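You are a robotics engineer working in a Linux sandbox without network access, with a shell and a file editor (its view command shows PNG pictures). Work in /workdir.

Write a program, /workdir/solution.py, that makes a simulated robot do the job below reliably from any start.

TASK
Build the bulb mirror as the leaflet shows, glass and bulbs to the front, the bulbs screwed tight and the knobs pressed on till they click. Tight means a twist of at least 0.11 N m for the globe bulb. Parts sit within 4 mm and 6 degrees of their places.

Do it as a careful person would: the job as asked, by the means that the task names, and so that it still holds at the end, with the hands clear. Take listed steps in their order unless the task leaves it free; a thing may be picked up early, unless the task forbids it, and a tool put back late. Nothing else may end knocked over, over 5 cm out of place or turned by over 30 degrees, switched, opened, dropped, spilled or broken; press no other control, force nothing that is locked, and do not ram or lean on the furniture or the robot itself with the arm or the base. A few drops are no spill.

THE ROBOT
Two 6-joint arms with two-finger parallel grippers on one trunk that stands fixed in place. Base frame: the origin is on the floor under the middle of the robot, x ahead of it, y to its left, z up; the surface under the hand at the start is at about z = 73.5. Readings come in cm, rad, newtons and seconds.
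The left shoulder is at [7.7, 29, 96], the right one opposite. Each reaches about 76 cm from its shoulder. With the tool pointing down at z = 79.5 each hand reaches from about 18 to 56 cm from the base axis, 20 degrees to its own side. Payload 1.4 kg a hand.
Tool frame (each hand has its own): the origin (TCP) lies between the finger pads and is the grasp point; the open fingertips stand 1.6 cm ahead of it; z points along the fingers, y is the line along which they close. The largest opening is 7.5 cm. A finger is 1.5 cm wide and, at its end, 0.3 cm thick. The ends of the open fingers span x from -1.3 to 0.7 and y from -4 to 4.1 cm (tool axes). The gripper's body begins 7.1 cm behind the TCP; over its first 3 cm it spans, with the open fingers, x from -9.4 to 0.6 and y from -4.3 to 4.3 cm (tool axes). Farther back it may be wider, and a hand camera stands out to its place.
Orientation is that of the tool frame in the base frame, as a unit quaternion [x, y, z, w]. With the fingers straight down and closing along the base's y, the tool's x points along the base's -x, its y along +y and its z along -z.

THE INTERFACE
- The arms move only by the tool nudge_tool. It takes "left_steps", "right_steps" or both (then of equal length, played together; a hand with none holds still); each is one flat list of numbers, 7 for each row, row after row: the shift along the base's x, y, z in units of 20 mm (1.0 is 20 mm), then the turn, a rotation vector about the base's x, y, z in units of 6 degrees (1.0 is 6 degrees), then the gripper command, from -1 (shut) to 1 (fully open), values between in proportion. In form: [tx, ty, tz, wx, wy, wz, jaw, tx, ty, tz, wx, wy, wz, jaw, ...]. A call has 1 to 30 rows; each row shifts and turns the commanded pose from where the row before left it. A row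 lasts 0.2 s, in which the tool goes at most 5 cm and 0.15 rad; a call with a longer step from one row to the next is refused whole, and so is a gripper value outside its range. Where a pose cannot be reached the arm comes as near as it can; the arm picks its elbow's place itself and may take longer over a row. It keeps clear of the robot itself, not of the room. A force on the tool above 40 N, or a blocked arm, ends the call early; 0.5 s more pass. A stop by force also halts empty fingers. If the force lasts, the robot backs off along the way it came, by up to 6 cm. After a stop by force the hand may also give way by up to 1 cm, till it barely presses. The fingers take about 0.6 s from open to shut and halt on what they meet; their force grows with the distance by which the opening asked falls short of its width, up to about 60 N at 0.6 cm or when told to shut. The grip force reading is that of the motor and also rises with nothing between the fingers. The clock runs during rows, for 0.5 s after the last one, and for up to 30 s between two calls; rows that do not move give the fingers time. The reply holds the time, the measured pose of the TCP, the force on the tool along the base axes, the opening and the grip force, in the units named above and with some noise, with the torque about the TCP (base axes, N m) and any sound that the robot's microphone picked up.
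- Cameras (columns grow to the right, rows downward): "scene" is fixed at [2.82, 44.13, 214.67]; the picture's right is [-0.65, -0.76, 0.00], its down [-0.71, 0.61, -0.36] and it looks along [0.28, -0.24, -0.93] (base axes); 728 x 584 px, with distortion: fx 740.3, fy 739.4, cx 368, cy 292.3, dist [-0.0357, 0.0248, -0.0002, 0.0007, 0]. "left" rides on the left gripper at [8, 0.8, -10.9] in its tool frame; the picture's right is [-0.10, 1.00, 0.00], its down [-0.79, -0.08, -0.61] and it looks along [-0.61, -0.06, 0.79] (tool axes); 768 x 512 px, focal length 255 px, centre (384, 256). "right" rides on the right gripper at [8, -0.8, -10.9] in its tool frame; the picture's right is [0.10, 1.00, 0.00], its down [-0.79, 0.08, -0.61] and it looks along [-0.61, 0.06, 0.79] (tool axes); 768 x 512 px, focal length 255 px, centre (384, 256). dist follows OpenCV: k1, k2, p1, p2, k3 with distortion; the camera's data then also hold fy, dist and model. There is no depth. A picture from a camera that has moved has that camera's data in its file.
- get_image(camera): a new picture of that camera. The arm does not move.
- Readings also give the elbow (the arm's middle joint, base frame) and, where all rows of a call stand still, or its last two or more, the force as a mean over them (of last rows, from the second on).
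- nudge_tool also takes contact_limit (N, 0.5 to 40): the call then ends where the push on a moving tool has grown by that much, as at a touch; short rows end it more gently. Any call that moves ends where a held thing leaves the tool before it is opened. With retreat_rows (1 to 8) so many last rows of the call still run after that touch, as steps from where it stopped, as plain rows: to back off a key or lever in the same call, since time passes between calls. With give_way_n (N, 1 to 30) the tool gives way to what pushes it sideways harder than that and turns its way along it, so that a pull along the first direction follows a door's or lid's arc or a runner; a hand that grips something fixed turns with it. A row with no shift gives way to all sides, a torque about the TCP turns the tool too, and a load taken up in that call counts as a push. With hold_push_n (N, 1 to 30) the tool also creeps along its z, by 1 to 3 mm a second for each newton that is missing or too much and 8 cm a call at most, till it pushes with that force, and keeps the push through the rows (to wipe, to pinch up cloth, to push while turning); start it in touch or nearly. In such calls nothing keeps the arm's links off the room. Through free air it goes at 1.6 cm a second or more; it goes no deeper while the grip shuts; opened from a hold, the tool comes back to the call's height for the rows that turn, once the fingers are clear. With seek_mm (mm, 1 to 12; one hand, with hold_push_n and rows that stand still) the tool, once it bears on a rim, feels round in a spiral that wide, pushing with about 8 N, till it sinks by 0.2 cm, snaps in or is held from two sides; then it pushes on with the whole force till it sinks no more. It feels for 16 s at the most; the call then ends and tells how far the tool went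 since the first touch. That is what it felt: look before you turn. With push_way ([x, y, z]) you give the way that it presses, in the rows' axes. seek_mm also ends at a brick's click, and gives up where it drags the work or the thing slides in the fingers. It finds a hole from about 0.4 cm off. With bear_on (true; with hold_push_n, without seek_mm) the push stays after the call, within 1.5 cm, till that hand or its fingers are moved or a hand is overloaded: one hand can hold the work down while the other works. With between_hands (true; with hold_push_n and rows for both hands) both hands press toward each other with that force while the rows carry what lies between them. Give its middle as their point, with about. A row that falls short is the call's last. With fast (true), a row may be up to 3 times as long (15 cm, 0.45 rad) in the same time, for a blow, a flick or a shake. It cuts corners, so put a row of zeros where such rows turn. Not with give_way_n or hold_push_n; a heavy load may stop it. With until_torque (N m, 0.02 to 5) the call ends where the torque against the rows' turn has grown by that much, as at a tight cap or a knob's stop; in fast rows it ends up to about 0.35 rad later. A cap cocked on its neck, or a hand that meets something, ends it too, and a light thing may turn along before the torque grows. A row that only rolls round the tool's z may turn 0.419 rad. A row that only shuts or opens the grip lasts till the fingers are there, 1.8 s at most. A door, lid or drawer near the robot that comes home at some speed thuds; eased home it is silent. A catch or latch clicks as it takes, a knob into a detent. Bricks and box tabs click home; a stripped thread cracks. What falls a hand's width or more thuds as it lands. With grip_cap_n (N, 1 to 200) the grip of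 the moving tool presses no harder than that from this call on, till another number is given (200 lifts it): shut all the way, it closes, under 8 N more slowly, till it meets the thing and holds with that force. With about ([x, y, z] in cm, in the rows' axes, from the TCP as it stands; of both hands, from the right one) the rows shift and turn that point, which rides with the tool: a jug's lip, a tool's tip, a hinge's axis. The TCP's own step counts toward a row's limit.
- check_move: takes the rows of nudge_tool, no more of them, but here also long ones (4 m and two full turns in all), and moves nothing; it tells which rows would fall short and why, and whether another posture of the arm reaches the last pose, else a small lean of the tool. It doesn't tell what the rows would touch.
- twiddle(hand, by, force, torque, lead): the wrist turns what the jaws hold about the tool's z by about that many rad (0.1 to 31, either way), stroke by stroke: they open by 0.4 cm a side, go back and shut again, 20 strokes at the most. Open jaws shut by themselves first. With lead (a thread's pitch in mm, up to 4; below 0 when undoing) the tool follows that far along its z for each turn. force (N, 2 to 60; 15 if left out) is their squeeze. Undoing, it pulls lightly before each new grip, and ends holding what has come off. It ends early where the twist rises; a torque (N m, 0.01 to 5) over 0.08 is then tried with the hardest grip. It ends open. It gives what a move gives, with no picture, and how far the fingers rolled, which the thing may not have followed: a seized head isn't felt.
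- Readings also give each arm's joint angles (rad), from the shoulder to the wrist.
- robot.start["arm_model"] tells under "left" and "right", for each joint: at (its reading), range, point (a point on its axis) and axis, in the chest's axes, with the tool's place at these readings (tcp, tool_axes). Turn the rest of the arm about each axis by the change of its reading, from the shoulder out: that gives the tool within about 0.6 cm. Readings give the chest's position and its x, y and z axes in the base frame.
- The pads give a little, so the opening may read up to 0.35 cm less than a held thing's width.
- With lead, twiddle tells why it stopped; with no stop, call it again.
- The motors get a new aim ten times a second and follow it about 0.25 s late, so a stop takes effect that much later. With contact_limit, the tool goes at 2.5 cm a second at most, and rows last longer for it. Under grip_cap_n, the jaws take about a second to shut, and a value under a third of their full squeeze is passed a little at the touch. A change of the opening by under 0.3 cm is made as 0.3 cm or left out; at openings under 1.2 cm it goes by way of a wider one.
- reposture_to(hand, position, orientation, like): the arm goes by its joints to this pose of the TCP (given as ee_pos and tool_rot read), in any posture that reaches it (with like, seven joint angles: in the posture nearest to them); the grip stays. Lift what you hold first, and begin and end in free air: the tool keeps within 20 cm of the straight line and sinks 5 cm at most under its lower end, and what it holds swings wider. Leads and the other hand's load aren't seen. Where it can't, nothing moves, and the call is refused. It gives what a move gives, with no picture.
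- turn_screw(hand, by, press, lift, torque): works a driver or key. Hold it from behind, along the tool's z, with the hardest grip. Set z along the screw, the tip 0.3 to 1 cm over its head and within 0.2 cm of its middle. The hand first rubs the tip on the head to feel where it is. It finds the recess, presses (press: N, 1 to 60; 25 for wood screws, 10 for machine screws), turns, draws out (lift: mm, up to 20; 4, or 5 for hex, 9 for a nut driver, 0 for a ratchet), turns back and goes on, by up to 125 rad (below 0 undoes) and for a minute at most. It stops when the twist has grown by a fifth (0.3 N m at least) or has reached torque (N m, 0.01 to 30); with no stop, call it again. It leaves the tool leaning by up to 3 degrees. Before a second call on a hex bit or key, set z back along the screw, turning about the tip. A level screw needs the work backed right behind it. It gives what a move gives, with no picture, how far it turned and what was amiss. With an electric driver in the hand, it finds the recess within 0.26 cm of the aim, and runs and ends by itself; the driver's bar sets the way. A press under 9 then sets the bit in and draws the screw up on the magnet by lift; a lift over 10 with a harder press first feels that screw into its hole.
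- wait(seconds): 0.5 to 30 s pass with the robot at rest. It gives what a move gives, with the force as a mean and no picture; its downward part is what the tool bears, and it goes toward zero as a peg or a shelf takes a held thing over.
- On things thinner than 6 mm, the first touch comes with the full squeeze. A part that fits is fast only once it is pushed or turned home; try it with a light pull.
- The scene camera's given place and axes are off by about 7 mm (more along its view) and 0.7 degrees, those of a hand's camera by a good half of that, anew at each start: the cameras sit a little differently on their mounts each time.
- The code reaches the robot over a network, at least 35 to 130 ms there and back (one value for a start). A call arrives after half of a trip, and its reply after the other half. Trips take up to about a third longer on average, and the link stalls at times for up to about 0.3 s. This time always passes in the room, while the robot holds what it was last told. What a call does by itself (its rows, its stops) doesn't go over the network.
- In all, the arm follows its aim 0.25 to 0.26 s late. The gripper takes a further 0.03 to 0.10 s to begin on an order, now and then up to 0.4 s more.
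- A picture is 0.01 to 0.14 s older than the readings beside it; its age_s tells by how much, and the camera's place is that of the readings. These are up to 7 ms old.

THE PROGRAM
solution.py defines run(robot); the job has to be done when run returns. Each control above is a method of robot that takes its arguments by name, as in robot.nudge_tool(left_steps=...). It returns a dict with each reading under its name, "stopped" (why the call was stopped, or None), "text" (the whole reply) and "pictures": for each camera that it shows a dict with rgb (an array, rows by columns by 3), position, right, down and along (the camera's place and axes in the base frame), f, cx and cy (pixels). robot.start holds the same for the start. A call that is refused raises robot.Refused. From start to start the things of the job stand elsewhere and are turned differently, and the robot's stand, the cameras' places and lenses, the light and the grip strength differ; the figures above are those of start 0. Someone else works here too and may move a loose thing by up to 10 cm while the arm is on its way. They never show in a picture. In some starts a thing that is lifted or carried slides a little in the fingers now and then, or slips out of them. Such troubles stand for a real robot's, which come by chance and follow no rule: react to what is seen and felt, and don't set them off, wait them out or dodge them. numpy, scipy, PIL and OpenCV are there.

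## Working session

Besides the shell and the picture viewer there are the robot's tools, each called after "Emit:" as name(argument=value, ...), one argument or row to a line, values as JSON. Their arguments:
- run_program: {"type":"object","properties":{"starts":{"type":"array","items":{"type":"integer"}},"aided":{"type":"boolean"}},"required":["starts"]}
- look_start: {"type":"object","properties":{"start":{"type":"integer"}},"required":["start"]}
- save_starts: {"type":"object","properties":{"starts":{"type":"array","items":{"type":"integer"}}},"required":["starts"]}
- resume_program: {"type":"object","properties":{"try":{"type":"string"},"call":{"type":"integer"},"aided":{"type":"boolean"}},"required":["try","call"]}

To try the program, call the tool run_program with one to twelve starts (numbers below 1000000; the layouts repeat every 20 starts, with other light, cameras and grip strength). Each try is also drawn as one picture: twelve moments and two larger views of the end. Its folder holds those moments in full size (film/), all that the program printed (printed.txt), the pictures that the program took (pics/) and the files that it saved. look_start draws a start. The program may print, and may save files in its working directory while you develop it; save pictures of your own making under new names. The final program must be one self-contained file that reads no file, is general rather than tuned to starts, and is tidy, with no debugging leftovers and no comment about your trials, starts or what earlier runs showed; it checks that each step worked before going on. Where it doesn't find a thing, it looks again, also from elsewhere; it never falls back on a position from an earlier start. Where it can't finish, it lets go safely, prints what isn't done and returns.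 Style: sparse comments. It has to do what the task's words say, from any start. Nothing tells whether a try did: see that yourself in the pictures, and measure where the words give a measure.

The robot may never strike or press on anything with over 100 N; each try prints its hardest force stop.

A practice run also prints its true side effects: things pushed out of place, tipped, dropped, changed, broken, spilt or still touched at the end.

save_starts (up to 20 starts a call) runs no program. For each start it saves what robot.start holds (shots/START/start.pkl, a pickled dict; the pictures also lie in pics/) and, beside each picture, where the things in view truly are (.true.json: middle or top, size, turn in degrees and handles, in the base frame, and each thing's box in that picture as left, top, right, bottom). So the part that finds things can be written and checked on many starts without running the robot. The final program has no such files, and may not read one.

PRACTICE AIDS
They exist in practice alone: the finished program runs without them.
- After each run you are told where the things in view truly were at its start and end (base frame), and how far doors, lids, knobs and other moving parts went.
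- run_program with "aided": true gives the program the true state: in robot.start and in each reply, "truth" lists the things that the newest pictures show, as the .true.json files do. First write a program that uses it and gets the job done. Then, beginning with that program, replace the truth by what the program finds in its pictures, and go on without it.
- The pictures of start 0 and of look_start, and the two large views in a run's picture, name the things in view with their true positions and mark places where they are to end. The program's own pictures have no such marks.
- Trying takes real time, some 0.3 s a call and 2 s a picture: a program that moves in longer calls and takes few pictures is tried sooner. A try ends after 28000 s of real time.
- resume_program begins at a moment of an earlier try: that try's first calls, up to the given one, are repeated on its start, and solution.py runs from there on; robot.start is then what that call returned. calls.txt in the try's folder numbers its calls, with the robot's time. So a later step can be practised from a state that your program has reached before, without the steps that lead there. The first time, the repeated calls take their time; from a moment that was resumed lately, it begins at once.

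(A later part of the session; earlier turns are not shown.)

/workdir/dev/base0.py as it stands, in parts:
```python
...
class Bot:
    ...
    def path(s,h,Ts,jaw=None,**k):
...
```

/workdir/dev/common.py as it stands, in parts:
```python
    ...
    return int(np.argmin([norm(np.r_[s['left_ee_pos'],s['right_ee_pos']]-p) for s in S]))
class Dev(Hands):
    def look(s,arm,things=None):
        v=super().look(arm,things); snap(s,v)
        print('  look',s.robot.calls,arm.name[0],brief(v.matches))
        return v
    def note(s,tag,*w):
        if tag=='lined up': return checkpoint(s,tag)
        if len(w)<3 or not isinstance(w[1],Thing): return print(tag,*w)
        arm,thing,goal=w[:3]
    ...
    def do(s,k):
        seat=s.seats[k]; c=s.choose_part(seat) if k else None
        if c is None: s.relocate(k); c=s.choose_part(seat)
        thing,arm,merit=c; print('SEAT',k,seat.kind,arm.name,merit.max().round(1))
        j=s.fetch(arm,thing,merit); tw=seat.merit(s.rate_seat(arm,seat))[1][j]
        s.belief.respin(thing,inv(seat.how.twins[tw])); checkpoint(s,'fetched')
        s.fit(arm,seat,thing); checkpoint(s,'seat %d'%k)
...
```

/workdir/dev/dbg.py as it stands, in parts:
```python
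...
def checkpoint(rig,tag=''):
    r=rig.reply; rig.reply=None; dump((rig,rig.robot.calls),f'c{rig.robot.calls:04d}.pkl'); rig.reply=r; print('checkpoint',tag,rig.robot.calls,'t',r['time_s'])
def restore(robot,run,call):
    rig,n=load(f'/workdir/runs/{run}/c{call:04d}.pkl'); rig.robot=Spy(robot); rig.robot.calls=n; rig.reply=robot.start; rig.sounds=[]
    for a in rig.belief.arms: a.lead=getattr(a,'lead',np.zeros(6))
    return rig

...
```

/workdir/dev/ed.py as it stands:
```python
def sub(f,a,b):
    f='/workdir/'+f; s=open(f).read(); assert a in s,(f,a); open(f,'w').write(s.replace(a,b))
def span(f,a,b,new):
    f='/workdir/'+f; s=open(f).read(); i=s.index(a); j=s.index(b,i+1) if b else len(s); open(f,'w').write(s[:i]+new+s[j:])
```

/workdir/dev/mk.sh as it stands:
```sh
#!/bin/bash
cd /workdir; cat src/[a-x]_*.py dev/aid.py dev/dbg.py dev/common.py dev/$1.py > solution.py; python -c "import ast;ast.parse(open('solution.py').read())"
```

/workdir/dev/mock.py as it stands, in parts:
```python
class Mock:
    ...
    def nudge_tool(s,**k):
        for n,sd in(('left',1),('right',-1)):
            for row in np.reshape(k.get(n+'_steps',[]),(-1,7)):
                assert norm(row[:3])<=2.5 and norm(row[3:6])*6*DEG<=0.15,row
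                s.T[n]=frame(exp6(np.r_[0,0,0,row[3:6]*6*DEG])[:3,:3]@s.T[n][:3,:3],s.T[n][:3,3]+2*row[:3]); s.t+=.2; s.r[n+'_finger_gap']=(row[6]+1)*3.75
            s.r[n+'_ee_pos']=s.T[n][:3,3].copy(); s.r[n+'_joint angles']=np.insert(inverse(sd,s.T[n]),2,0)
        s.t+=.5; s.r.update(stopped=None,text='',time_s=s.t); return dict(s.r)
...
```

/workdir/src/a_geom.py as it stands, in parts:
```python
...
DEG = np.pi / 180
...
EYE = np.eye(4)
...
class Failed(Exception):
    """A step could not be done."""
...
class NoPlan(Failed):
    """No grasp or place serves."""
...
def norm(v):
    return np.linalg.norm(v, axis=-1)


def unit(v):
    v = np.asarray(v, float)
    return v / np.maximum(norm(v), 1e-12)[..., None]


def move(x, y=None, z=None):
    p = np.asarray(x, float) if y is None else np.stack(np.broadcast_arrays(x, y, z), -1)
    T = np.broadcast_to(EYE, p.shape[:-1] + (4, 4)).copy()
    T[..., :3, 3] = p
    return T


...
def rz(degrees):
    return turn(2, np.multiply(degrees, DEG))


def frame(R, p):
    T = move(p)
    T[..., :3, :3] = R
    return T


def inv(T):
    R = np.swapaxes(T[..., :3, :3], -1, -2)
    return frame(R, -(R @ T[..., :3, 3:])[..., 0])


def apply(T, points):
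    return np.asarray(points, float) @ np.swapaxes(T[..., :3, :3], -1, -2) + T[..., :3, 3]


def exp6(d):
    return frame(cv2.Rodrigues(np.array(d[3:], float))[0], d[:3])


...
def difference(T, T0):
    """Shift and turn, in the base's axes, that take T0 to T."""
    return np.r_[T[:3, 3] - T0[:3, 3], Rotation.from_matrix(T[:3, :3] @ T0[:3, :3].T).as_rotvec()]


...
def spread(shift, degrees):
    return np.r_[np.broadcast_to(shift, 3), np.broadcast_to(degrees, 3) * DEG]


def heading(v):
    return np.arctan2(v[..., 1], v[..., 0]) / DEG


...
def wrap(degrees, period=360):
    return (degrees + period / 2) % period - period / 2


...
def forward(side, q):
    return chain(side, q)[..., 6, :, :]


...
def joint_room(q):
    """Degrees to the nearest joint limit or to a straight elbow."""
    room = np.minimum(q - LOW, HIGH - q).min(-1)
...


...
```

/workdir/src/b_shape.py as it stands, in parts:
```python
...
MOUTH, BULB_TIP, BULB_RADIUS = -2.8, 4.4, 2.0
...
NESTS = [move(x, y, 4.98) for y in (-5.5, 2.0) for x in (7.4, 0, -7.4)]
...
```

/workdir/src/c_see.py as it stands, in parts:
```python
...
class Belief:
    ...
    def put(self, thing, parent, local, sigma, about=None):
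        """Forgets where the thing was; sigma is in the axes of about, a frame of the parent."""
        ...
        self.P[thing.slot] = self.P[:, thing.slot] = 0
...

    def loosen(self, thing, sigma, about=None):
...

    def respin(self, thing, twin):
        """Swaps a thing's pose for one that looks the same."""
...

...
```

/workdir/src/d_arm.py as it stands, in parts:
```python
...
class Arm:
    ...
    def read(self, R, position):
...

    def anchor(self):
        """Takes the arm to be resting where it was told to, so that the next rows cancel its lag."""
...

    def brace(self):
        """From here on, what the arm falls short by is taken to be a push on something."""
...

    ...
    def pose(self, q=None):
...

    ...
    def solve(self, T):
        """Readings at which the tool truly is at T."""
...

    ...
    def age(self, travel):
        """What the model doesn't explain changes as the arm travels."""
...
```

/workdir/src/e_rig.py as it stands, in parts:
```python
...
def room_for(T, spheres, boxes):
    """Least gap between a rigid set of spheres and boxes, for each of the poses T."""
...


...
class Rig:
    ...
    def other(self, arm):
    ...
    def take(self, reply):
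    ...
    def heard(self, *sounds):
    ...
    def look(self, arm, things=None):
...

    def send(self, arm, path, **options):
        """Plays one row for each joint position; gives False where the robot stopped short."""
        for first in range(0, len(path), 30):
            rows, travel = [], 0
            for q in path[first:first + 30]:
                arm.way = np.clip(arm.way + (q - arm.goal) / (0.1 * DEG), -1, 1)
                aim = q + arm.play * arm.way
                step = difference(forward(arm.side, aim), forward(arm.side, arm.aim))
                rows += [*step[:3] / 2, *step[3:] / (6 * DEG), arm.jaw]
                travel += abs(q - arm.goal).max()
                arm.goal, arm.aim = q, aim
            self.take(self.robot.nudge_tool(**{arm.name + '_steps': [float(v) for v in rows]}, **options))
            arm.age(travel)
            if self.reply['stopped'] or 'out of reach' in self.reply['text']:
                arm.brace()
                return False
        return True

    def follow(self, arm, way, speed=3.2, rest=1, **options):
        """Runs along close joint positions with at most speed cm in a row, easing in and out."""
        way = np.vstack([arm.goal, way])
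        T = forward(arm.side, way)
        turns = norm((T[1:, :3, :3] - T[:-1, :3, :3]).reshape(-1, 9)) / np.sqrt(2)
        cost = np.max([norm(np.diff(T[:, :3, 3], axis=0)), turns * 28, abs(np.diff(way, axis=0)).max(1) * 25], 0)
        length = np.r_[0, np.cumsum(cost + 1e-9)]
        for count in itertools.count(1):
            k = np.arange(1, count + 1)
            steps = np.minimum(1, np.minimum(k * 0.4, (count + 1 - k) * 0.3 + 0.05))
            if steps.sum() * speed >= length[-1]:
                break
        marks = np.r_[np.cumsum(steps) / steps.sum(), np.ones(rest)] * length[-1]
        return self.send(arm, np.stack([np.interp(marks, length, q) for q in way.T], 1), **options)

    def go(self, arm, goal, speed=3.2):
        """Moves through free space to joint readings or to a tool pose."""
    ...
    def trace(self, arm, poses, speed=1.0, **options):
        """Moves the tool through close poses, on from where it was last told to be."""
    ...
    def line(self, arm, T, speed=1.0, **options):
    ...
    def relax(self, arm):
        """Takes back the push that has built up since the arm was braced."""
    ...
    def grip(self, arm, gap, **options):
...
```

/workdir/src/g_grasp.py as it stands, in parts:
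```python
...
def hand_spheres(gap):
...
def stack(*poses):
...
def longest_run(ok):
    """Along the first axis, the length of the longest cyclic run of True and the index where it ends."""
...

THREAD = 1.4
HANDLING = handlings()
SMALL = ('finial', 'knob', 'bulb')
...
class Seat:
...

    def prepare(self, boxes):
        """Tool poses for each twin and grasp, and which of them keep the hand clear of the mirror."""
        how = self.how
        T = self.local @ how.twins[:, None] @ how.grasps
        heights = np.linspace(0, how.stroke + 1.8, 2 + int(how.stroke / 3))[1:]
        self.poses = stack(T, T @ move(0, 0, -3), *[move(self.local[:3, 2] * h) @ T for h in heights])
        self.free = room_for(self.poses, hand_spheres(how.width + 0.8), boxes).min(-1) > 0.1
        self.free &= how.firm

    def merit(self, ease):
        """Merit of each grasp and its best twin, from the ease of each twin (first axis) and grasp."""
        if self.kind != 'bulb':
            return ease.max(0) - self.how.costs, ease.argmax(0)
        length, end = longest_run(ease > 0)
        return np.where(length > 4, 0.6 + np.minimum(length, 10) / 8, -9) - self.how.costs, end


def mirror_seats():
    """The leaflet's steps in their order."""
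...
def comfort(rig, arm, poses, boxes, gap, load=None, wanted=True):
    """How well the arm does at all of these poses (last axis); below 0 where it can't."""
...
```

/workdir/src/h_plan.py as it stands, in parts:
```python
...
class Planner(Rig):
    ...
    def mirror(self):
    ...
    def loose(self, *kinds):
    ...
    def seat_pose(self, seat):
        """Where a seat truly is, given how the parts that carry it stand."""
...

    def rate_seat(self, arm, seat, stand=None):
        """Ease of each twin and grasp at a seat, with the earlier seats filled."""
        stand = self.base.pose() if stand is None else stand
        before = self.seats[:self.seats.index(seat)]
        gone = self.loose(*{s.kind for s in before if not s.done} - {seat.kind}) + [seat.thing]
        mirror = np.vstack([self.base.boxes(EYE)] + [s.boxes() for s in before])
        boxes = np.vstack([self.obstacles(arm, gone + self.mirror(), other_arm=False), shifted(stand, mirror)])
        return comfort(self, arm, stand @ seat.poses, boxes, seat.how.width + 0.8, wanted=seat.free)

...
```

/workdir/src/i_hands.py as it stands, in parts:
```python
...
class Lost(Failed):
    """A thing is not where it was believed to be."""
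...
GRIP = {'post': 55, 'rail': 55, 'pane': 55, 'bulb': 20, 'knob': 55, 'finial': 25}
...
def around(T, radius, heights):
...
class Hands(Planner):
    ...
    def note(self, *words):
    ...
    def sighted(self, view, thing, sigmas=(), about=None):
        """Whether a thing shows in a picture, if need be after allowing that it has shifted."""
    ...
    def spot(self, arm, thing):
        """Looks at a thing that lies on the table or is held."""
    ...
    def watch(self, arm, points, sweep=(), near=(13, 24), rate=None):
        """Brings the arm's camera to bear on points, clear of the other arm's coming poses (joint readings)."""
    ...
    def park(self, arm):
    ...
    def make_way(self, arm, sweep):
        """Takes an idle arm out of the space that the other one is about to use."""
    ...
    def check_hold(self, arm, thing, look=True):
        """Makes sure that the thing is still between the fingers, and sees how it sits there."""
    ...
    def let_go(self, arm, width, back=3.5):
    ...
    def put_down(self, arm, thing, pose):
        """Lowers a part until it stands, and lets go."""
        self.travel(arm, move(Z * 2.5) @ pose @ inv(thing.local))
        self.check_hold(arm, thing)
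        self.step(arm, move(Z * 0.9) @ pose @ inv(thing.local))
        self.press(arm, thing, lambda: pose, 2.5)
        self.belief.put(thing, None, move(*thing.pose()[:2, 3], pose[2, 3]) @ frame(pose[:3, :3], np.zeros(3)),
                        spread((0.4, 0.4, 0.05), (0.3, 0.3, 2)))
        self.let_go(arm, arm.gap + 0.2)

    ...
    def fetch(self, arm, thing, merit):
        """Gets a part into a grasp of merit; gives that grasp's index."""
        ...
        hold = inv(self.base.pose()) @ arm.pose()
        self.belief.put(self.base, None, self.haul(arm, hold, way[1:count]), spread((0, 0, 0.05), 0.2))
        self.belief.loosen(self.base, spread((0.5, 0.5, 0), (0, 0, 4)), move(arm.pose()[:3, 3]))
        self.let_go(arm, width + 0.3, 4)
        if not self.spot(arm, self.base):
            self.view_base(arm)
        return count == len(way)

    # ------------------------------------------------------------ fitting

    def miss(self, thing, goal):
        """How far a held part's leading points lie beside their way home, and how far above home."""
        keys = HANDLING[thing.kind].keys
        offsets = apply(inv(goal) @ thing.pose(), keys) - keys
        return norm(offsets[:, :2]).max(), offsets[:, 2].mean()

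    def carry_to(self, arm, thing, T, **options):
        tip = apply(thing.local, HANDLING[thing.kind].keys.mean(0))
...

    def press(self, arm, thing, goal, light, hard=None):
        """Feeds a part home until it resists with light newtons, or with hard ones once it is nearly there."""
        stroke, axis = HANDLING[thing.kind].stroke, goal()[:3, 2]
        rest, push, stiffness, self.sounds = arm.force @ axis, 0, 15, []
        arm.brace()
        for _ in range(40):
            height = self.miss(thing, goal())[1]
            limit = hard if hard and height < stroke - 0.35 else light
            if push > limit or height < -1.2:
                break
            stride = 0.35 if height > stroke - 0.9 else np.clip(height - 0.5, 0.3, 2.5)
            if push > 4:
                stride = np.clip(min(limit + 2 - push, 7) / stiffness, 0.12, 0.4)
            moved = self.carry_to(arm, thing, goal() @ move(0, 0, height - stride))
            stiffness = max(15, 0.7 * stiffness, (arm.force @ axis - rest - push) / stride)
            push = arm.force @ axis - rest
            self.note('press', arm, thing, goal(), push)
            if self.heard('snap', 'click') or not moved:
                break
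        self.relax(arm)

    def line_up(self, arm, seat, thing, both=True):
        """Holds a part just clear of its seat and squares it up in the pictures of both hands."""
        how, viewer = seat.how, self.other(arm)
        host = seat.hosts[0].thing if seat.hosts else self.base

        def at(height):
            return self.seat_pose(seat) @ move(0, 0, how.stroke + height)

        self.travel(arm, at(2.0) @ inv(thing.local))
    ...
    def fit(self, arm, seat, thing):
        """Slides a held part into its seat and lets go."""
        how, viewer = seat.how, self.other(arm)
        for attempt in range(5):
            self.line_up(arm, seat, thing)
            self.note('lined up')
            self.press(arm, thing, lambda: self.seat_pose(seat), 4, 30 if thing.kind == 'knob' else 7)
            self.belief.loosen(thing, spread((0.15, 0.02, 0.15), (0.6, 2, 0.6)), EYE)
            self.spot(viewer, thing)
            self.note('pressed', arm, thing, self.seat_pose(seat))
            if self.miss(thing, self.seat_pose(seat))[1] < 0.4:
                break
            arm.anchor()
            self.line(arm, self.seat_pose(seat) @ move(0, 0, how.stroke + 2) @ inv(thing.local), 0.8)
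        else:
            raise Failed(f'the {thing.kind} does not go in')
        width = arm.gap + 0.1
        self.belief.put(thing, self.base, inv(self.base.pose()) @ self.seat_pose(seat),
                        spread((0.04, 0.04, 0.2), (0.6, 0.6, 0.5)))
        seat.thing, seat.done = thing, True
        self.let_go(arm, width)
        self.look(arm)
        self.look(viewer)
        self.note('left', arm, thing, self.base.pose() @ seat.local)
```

View /workdir/v/a.png

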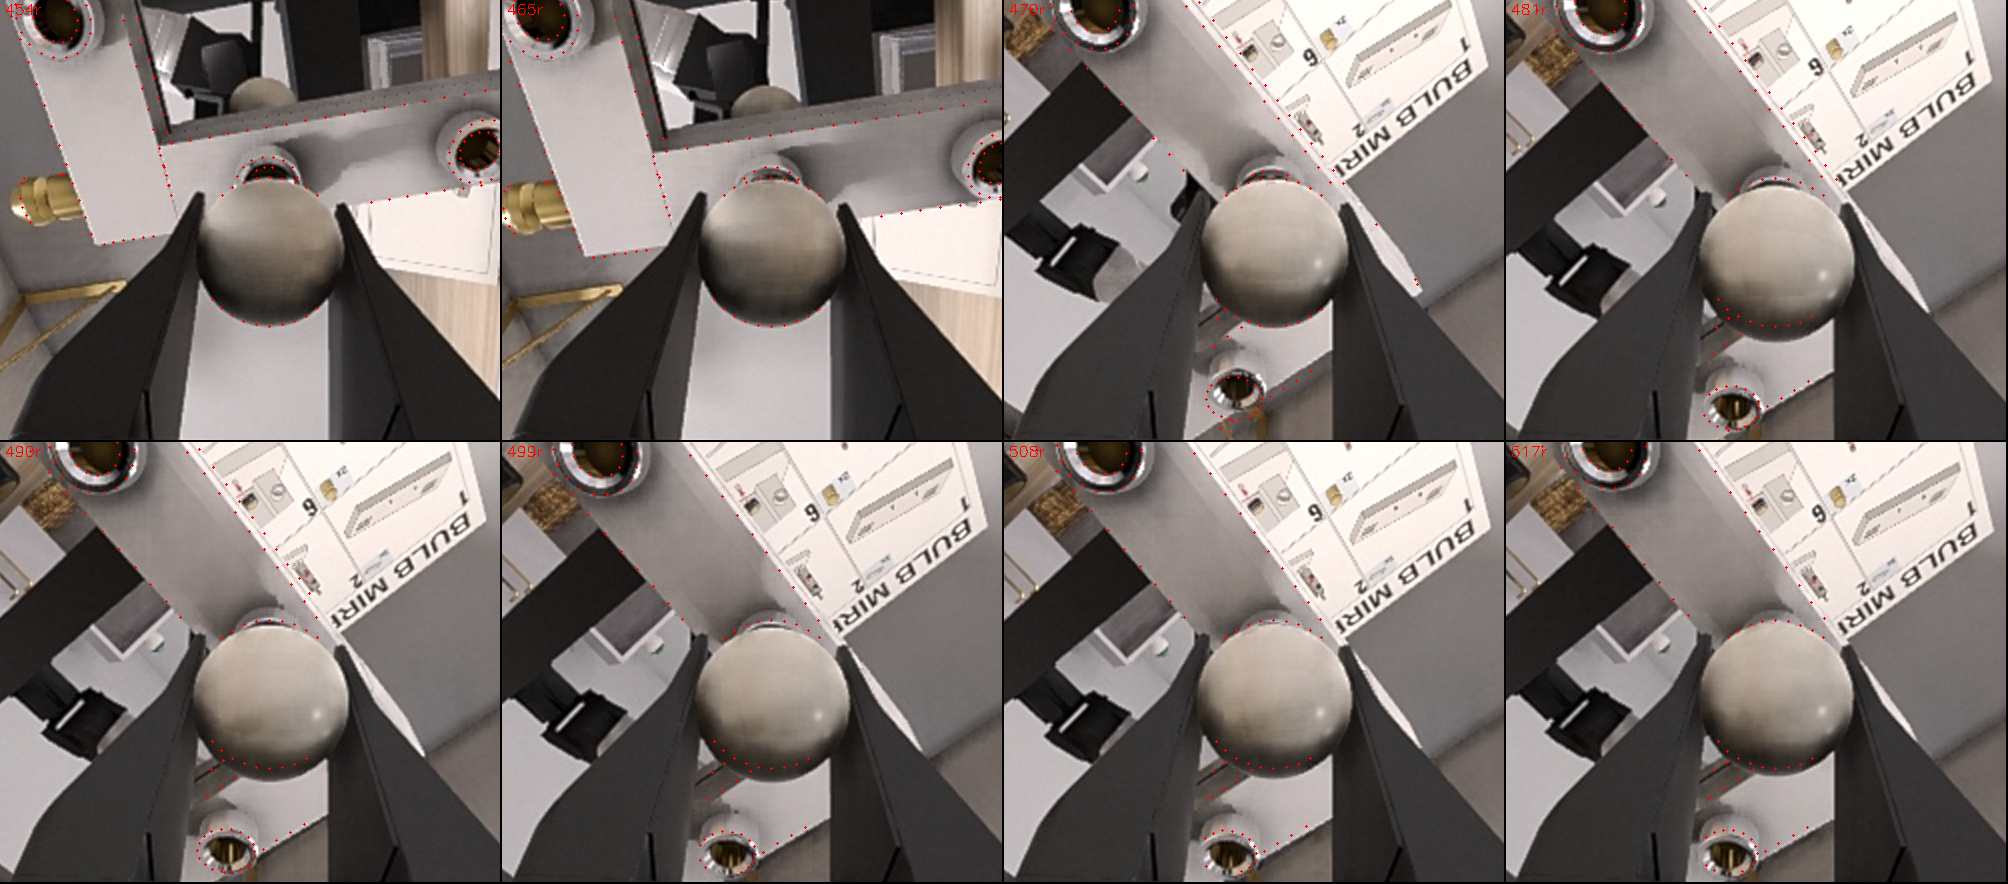

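```bash
cd /workdir; cat > /tmp/e.py <<'E'
exec(open('/workdir/dev/ed.py').read())
sub('src/g_grasp.py',"THREAD = 1.4","THREAD, PITCH, TURNS = 1.3, 0.282, 2")
span('src/g_grasp.py',"    def prepare(self, boxes):","    def merit(self",'''    def approach(self, grasps):
        """Tool poses at, before and behind the seat, for each twin and grasp."""
        T = self.local @ self.how.twins[:, None] @ grasps
        heights = np.linspace(0, self.how.stroke + 1.8, 2 + int(self.how.stroke / 3))[1:]
        return stack(T, T @ move(0, 0, -3), *[move(self.local[:3, 2] * h) @ T for h in heights])

    def prepare(self, boxes):
        """Finds which twins and grasps keep the hand clear of the mirror."""
        self.poses = self.approach(self.how.grasps)
        self.free = (room_for(self.poses, hand_spheres(self.how.width + 0.8), boxes).min(-1) > 0.1) & self.how.firm

''')
sub('src/h_plan.py',"def rate_seat(self, arm, seat, stand=None):","def rate_seat(self, arm, seat, stand=None, grasp=None):")
sub('src/h_plan.py',"        return comfort(self, arm, stand @ seat.poses, boxes, seat.how.width + 0.8, wanted=seat.free)","""        poses, wanted = (seat.poses, seat.free) if grasp is None else (seat.approach(grasp[None]), True)
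        return comfort(self, arm, stand @ poses, boxes, seat.how.width + 0.8, wanted=wanted)""")
sub('src/e_rig.py',"""                rows += [*step[:3] / 2, *step[3:] / (6 * DEG), arm.jaw]
""","""                rows.append(np.r_[step[:3] / 2, step[3:] / (6 * DEG), arm.jaw])
""")
span('src/e_rig.py',"    def send(self","    def follow(",'''    def send(self, arm, path, **options):
        """Plays one row for each joint position; gives False where the robot stopped short."""
        for first in range(0, len(path), 26):
            rows, travel = [], 0
            for q in path[first:first + 26]:
                arm.way = np.clip(arm.way + (q - arm.goal) / (0.1 * DEG), -1, 1)
                aim = q + arm.play * arm.way
                step = difference(forward(arm.side, aim), forward(arm.side, arm.aim))
                parts = int(max(norm(step[:3]) / 4.9, norm(step[3:]) / 0.148)) + 1
                rows += [*step[:3] / 2 / parts, *step[3:] / (6 * DEG) / parts, arm.jaw] * parts
                travel += abs(q - arm.goal).max()
                arm.goal, arm.aim = q, aim
            self.take(self.robot.nudge_tool(**{arm.name + '_steps': [float(v) for v in rows[:210]]}, **options))
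            arm.age(travel)
            if self.reply['stopped'] or 'out of reach' in self.reply['text']:
                arm.brace()
                return False
        return True

''')
span('src/i_hands.py',"\n    # ------------------------------------------------------------ fitting","    def miss(","\n")
s=open('/workdir/src/i_hands.py').read(); i=s.index("    def line_up(")
open('/workdir/src/i_hands.py','w').write(s[:i].rstrip()+'\n')
sub('src/i_hands.py',"def press(self, arm, thing, goal, light, hard=None):","def press(self, arm, thing, goal, light, hard=None, floor=-1.2):")
sub('src/i_hands.py',"if push > limit or height < -1.2:","if push > limit or height < floor:")
sub('src/i_hands.py',"            stride = 0.35 if height > stroke - 0.9 else np.clip(height - 0.5, 0.3, 2.5)","            stride = 0.35 if height > stroke - 0.9 else np.clip(height - 0.5, 0.3, 2.5)\n            stride = min(stride, height - floor + 0.1)")
sub('src/i_hands.py',"""            if self.heard('snap', 'click') or not moved:
                break
        self.relax(arm)
""","""            if self.heard('snap', 'click') or not moved:
                break
""")
sub('src/i_hands.py',"        self.press(arm, thing, lambda: pose, 2.5)\n","        self.press(arm, thing, lambda: pose, 2.5)\n        self.relax(arm)\n")
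E
python /tmp/e.py; cat > src/j_fit.py <<'E'


# ---------------------------------------------------------------- fitting parts

class Fitter(Hands):
    """Puts held parts into their seats."""

    def jostle(self):
        """Allows for the mirror having shifted a little under the hand."""
        self.belief.loosen(self.base, spread((0.08, 0.08, 0), (0, 0, 0.4)))
        for thing in self.mirror():
            if thing is not self.base:
                self.belief.loosen(thing, spread((0.02, 0.02, 0.01), 0.1))

    def orient(self, arm, seat, thing):
        """Picks the best of the alike ways for a held part to sit; gives the degrees that a bulb can then be turned."""
        ease = self.rate_seat(arm, seat, grasp=inv(thing.local))
        if ease.max() < 0:
            ease = self.rate_seat(arm, seat)[:, [norm((seat.how.grasps - inv(thing.local)).reshape(-1, 16)).argmin()]]
        length, end = (v[0] for v in longest_run(ease > 0))
        if length < (4 if thing.kind == 'bulb' else 1):
            raise NoPlan(f'the {thing.kind} cannot be fitted as it is held')
        spare = max(length - 11, 0) // 2
        self.belief.respin(thing, inv(seat.how.twins[end - spare if thing.kind == 'bulb' else ease.argmax()]))
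        return 15 * min(length - 1, 10)

    def line_up(self, arm, seat, thing, both):
        """Holds a part just clear of its seat and squares it up in the pictures of one or both hands."""
        how, viewer = seat.how, self.other(arm)
        host = seat.hosts[0].thing if seat.hosts else self.base

        def at(height):
            return self.seat_pose(seat) @ move(0, 0, how.stroke + height)

        self.travel(arm, at(2.0) @ inv(thing.local))
        self.belief.loosen(thing, spread((0.06, 0.01, 0.06), (0.2, 1, 0.2)), EYE)
        self.check_hold(arm, thing)
        sweep = arm.solve(at(np.linspace(-how.stroke, 2, 4)) @ inv(thing.local))
        sweep = [*sweep, arm.solve(at(-how.stroke) @ inv(thing.local) @ move(0, 0, -4))]
        if thing.kind == 'bulb':
            turned = arm.solve(at(0) @ rz(-np.arange(30, 151, 30)) @ inv(thing.local))
            sweep += list(turned[joint_room(turned) > 0])
        keys = how.keys if thing.kind in ('pane', 'rail') else how.keys.mean(0)[None]
        watching = False
        if both:
            self.carry_to(arm, thing, at(1.2))
        for key in keys[np.argsort(-norm(apply(at(0), keys) - viewer.shoulder[:3, 3]))] if both else []:
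            R = at(0)[:3, :3]
            doubt = R.T @ self.belief.doubt(thing, host, apply(at(0), key)) @ R
            weak = R[:, :2] @ np.linalg.eigh(doubt[:2, :2])[1][:, 1]
            slope = 0.5 if thing.kind in ('post', 'pane') else 0.15
            watching = self.watch(viewer, around(at(0) @ move(key), 2.2, (0.2, 1.6)), sweep,
                                  rate=lambda u: -2 * abs(u @ R[:, 2] - slope) - 1.5 * abs(u @ weak))
            if watching:
                self.spot(viewer, thing)
            self.note('seen', arm, thing, self.seat_pose(seat))
        if not watching:
            self.make_way(viewer, sweep)
        self.carry_to(arm, thing, at(0.7))
        self.look(arm)
        if watching:
            self.spot(viewer, thing)
        for _ in range(4):
            self.carry_to(arm, thing, at(0.3))
            self.note('near', arm, thing, self.seat_pose(seat))
            if self.miss(thing, self.seat_pose(seat))[0] < (0.13 if thing.kind in SMALL else 0.1):
                break
        return viewer if watching else arm

    def swing(self, arm, hub, degrees, **options):
        """Turns the hand about a hub's z, following the thread; gives the degrees made and whether it got there."""
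        arm.anchor()
        before, a = arm.pose(), np.linspace(0, degrees, int(abs(degrees) / 2) + 2)[1:]
        through = self.trace(arm, hub @ rz(a) @ move(0, 0, a / 360 * PITCH) @ inv(hub) @ before, **options)
        return abs(difference(arm.pose(), before)[3:] @ hub[:3, 2]) / DEG, through

    def start_thread(self, arm, seat, bulb, span):
        """Feeds a bulb up to the thread and gives it a first stroke; tells whether it has caught."""
        start = TURNS * PITCH
        self.press(arm, bulb, lambda: self.seat_pose(seat), 2.5, floor=start - 0.2)
        if self.miss(bulb, self.seat_pose(seat))[1] > start + 0.3:
            self.relax(arm)
            return False
        hub = frame(self.seat_pose(seat)[:3, :3], bulb.pose()[:3, 3])
        angle, through = self.swing(arm, hub, -span, speed=2.5, until_torque=0.3)
        self.note('first', arm, bulb, self.seat_pose(seat), angle)
        arm.anchor()
        self.line(arm, move(hub[:3, 2] * np.clip(arm.force @ hub[:3, 2] / 12, 0, 0.3)) @ arm.pose())
        if angle < 40:
            self.swing(arm, hub, angle + 10, speed=2.5)
        return angle >= 40

    def tighten(self, arm, seat, bulb, grasp, span):
        """Screws a bulb in stroke by stroke, until the twist has stopped two strokes running."""
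        turned, stops = span, 0
        for stroke in range(26):
            self.grip(arm, 2 * BULB_RADIUS + 1.0)
            if stroke < 2:
                self.jostle()
                self.look(arm)
            hub = frame(self.seat_pose(seat)[:3, :3], bulb.pose()[:3, 3])
            now = heading((inv(hub) @ arm.pose() @ inv(grasp))[:3, 0]) % 360 - 360
            now = now if now < -span - 20 and now > -span - 20 - 1e-9 else wrap(now + span / 2) - span / 2
            arm.anchor()
            self.trace(arm, hub @ rz(np.linspace(now, 0, int(abs(now) / 2) + 3)[1:]) @ grasp, 3.6)
            if stroke < 2 or norm(arm.force) > 4:
                if not self.sighted(self.look(arm), bulb, [spread(0.15, 0.2)]) and arm.gap < 0:
                    raise Lost(bulb)
                hub = frame(self.seat_pose(seat)[:3, :3], bulb.pose()[:3, 3])
            if norm(difference(hub @ grasp, arm.pose())[:3]) > 0.17:
                self.step(arm, hub @ grasp)
            if abs(self.grip(arm, 0, grip_cap_n=GRIP['bulb'] + 12 * (turned > 540 * TURNS)) - 2 * BULB_RADIUS) > 0.6:
                raise Lost(bulb)
            angle, through = self.swing(arm, hub, -span, speed=1.5 if stops else 3.2, until_torque=0.2 + 0.04 * stops)
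            self.note('stroke', stroke, round(angle), round(turned + angle), through, arm.force @ hub[:3, :3], arm.torque @ hub[:3, :3], arm.gap)
            advance = min(angle, max(360 * TURNS - turned, 0)) / 360 * PITCH
            bulb.local, turned = bulb.local @ move(0, 0, -advance), turned + angle
            stops = 0 if through else stops + 1 if angle < 45 else 1
            if stops >= 2:
                return
        raise Failed('a bulb does not get tight')

    def insert(self, arm, seat, thing, viewer, span):
        """Slides a lined-up part home; tells whether it got there."""
        if thing.kind == 'bulb':
            return self.start_thread(arm, seat, thing, span)
        self.press(arm, thing, lambda: self.seat_pose(seat), 4, 36 if thing.kind == 'knob' else 7)
        self.relax(arm)
        if thing.kind == 'knob':
            return self.heard('snap', 'click')
        self.belief.loosen(thing, spread((0.15, 0.02, 0.15), (0.6, 2, 0.6)), EYE)
        self.jostle()
        self.spot(viewer, thing)
        self.note('pressed', arm, thing, self.seat_pose(seat))
        return self.miss(thing, self.seat_pose(seat))[1] < 0.4

    def fit(self, arm, seat, thing):
        """Puts a held part into its seat and lets go."""
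        span = self.orient(arm, seat, thing)
        for attempt in range(5):
            viewer = self.line_up(arm, seat, thing, attempt > 0 or thing.kind not in SMALL)
            self.note('lined up')
            if self.insert(arm, seat, thing, viewer, span):
                break
            arm.anchor()
            self.line(arm, move(self.seat_pose(seat)[:3, 2] * (seat.how.stroke + 2 - self.miss(thing, self.seat_pose(seat))[1])) @ arm.pose(), 0.8)
            self.jostle()
        else:
            raise Failed(f'the {thing.kind} does not go in')
        width, grasp = arm.gap + 0.1, inv(thing.local)
        home = inv(self.base.pose()) @ self.seat_pose(seat)
        if thing.kind == 'bulb':
            home = home @ move(0, 0, (TURNS - span / 360) * PITCH)
        self.belief.put(thing, self.base, home, spread((0.04, 0.04, 0.15), (0.6, 0.6, 0.5)), home)
        seat.thing = thing
        if thing.kind == 'bulb':
            self.tighten(arm, seat, thing, frame(grasp[:3, :3], np.zeros(3)), span)
        seat.done = True
        self.let_go(arm, width + 0.2 * (thing.kind == 'bulb'))
        self.jostle()
        self.look(arm)
        self.note('left', arm, thing, self.base.pose() @ seat.local)
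E
python - <<'E'
exec(open('/workdir/dev/ed.py').read())
sub('src/j_fit.py',"""            now = heading((inv(hub) @ arm.pose() @ inv(grasp))[:3, 0]) % 360 - 360
            now = now if now < -span - 20 and now > -span - 20 - 1e-9 else wrap(now + span / 2) - span / 2
""","""            now = heading((inv(hub) @ arm.pose() @ inv(grasp))[:3, 0])
""")
sub('dev/common.py',"class Dev(Hands)","class Dev(Fitter)")
span('dev/common.py',"        j=s.fetch(arm,thing,merit)","        s.fit(","        s.fetch(arm,thing,merit); checkpoint(s,'fetched')\n")
E
cat > dev/x7.py <<'E'
LIMIT=1500
@guarded
def run(robot):
    s=restore(robot,'015_start14',419); b=s.belief
    for a,n in zip(s.seats,mirror_seats()): a.how,a.poses,a.free,a.local=n.how,n.poses,n.free,n.local
    for t in s.loose('bulb','bulb tray'): b.put(t,None,move(1.6,-.8,0)@t.local,spread((.7,.7,.05),(.3,.3,2)))
    s.park(s.left); s.park(s.right); tray=s.loose('bulb tray')[0]
    p=tray.pose()[:3,3]+Z*4
    for k in range(2):
        s.watch(s.right,p+np.array([(5,5,0),(5,-5,0),(-5,5,0),(-5,-5,0)]),near=(20,28),rate=lambda u:u[:,2]+b.rng.normal(size=len(u))*.4); s.look(s.right)
    for t in s.loose('bulb'):
        c=t.pose()[:3,3]; n=min((tray.pose()@T for T in NESTS),key=lambda T:norm(T[:3,3]-c)); piv=n[:3,3]-3.8*Z; ax=unit(c-piv); w=np.cross(Z,ax)
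        print('bulb',c,apply(inv(n),c),np.arcsin(norm(w))/DEG)
        b.put(t,None,move(piv)@exp6(np.r_[0,0,0,unit(w)*np.arcsin(norm(w))])@move(0,0,3.8),spread(.1,1))
    for k in range(8,14):
        s.do(k); print([(t['centre'],t['tilt']) for t in s.robot.last if t['name'].startswith(('mirror','gold')) ])
    s.park(s.left); s.park(s.right)
E
dev/mk.sh x7
```

```text
(no output)
```

Emit:
resume_program(
  try="015_start14",
  call=419,
  aided=true,
)

```text
start 14: the program ran to its end; ended at 1318 s after 324 calls; force stops 0; side effects: none; picture: runs/019_start14/film.png
truly, at the start (base frame, cm): mirror base middle [36.0, -4.3, 75.5], turned -87.0 degrees; mirror post middle [39.7, 28.5, 76.0], turned -91.0 degrees; mirror post middle [39.5, 20.8, 76.0], turned -91.0 degrees; mirror top rail middle [39.2, 36.4, 76.0], turned -1.0 degrees; gold finial middle [23.9, 33.1, 75.5], turned -91.0 degrees; gold finial middle [23.4, 28.7, 75.5], turned 94.0 degrees; mirror pane middle [46.8, -34.9, 82.1], turned -92.0 degrees; globe bulb middle [30.1, -27.0, 77.3], turned -92.0 degrees; globe bulb middle [29.8, -34.4, 77.3], turned -92.0 degrees; globe bulb middle [29.6, -41.8, 77.3], turned -92.0 degrees; globe bulb middle [37.6, -27.3, 77.3], turned -92.0 degrees; globe bulb middle [37.3, -34.7, 77.3], turned -92.0 degrees; globe bulb middle [37.1, -42.0, 77.3], turned -92.0 degrees; control knob middle [23.5, -30.2, 74.8], turned -92.0 degrees; control knob middle [23.2, -38.2, 74.8], turned -92.0 degrees; bulb tray middle [35.3, -34.6, 74.8], turned -92.0 degrees
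truly, at the end (base frame, cm): mirror base middle [44.3, -0.7, 75.5], turned -89.0 degrees; mirror post middle [46.1, -11.2, 85.8], turned -89.0 degrees; mirror post middle [45.6, 9.8, 85.8], turned -90.0 degrees; mirror top rail middle [45.9, -0.6, 94.3], turned -89.0 degrees; gold finial middle [46.8, -11.2, 97.7], turned 121.0 degrees; gold finial middle [46.2, 9.9, 97.7], turned -76.0 degrees; mirror pane middle [46.9, -0.7, 84.4], turned -88.0 degrees; globe bulb middle [41.5, 9.8, 81.1], turned -90.0 degrees; globe bulb middle [42.1, -11.3, 81.1], turned -89.0 degrees; globe bulb middle [41.5, 9.8, 88.7], turned -90.0 degrees; globe bulb middle [42.1, -11.3, 88.7], turned -88.0 degrees; globe bulb middle [40.9, 6.8, 78.1], turned 68.0 degrees; globe bulb middle [38.5, -42.9, 77.3], turned -93.0 degrees; control knob middle [41.2, 3.1, 77.5], turned -43.0 degrees; control knob middle [41.4, -4.7, 77.5], turned 135.0 degrees; mirror leaflet middle [65.4, 4.7, 86.8], turned -92.0 degrees
8, -0.7, 94.3], 90), ([46.8, -11.2, 97.7], 0), ([46.2, 9.8, 97.7], 0), ([46.9, -0.8, 84.4], 0)]
SEAT 12 bulb right 1.8
  look 709 r bu0.54/2/2 bu0.66/1/0 bu0.79/2/1
  look 711 r bu0.46/1/1 bu0.63/1/1 bu0.80/0/1
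grasp bulb 713 [ 0.   -0.13 -0.12] [ 0.23  0.08 -0.11]
  look 717 r bu0.56/1/1 ba0.68/1/1 bu0.87/1/1 bu0.73/1/2
checkpoint fetched 717 t 1263.8
  look 720 r ra0.77/1/1 po0.74/1/1 kn0.89/2/1 kn0.87/1/1 ba0.82/1/0 pa0.80/1/1 fr0.85/0/1 bu0.61/1/0 bu0.62/1/0 bu0.73/0/1
  look 722 r ra0.76/1/1 po0.76/1/0 kn0.87/1/1 ba0.79/0/0 pa0.84/0/1 fr0.86/0/0 bu0.58/0/0 bu0.73/1/0 bu0.77/0/1
near 723 d [0.01 0.02 1.61] [ 0.  -0.1 -0.1] sd [1.7 0.6 0.5] F [0.79 0.3  0.42] gap 3.78
checkpoint lined up 723 t 1276.5
press 724 d [-0.08  0.03  1.23] [ 0.   0.5 -0.1] sd [1.7 0.6 0.5] F [-0.92  0.5   0.57] gap 3.78 0.2
press 725 d [0.05 0.13 0.78] [ 0.2  0.  -0.5] sd [1.7 0.7 0.5] F [1.88 0.31 0.65] gap 3.78 0.2
press 726 d [-0.01  0.11  0.51] [ 0.1 -0.2 -0. ] sd [1.7 0.7 0.5] F [0.96 1.91 1.51] gap 3.78 1.1
press 727 d [-0.03  0.08  0.35] [ 0.2 -0.3  0.4] sd [1.7 0.7 0.5] F [1.44 3.62 1.91] gap 3.78 1.5
first 729 d [ 0.02 -0.31  0.19] [  -0.5    0.6 -149.6] sd [1.8 1.1 0.7] F [-1.12  1.7   0.66] gap 3.78 150.0
  look 732 r ra0.74/1/2 bu0.59/1/1 po0.75/1/1 po0.60/1/1 kn0.80/3/1 kn0.90/1/1 pa0.87/1/1 bu0.62/1/1 bu0.80/1/1 bu0.85/1/1 bu0.54/0/0 fi0.55/1/1 ba0.70/1/0 bu0.37/2/1
  look 734 r ra0.75/1/2 po0.77/1/1 kn0.85/1/1 ba0.75/1/0 pa0.84/1/1 fr0.85/0/1 bu0.58/0/0 bu0.24/1/1
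stroke 0 151 301 True [0.37 2.71 0.79] [ 0.08 -0.01  0.04] 3.82
  look 739 r ra0.77/1/2 bu0.58/1/1 po0.72/0/1 po0.63/1/1 kn0.77/1/1 kn0.90/1/1 pa0.78/0/1 bu0.29/1/1 bu0.80/0/0 bu0.73/3/1 bu0.47/0/0 bu0.13/1/1 ba0.69/1/0
  look 741 r ra0.74/2/2 po0.52/1/1 kn0.84/2/1 ba0.55/1/0 pa0.83/1/1 fr0.85/0/1 bu0.56/1/0 bu0.23/0/1
Traceback (most recent call last):
  File "solution.py", line 2050, in run
    try: f(robot)
         ~^^^^^^^
  File "solution.py", line 2069, in run
    s.do(k); print([(t['centre'],t['tilt']) for t in s.robot.last if t['name'].startswith(('mirror','gold')) ])
    ~~~~^^^
  File "solution.py", line 2047, in do
    s.fit(arm,seat,thing); checkpoint(s,'seat %d'%k)
    ~~~~~^^^^^^^^^^^^^^^^
  File "solution.py", line 1902, in fit
    self.tighten(arm, seat, thing, frame(grasp[:3, :3], np.zeros(3)), span)
    ~~~~~~~~~~~~^^^^^^^^^^^^^^^^^^^^^^^^^^^^^^^^^^^^^^^^^^^^^^^^^^^^^^^^^^^
  File "solution.py", line 1858, in tighten
    raise Lost(bulb)
<run_path>.Lost: the bulb is not where it was
```

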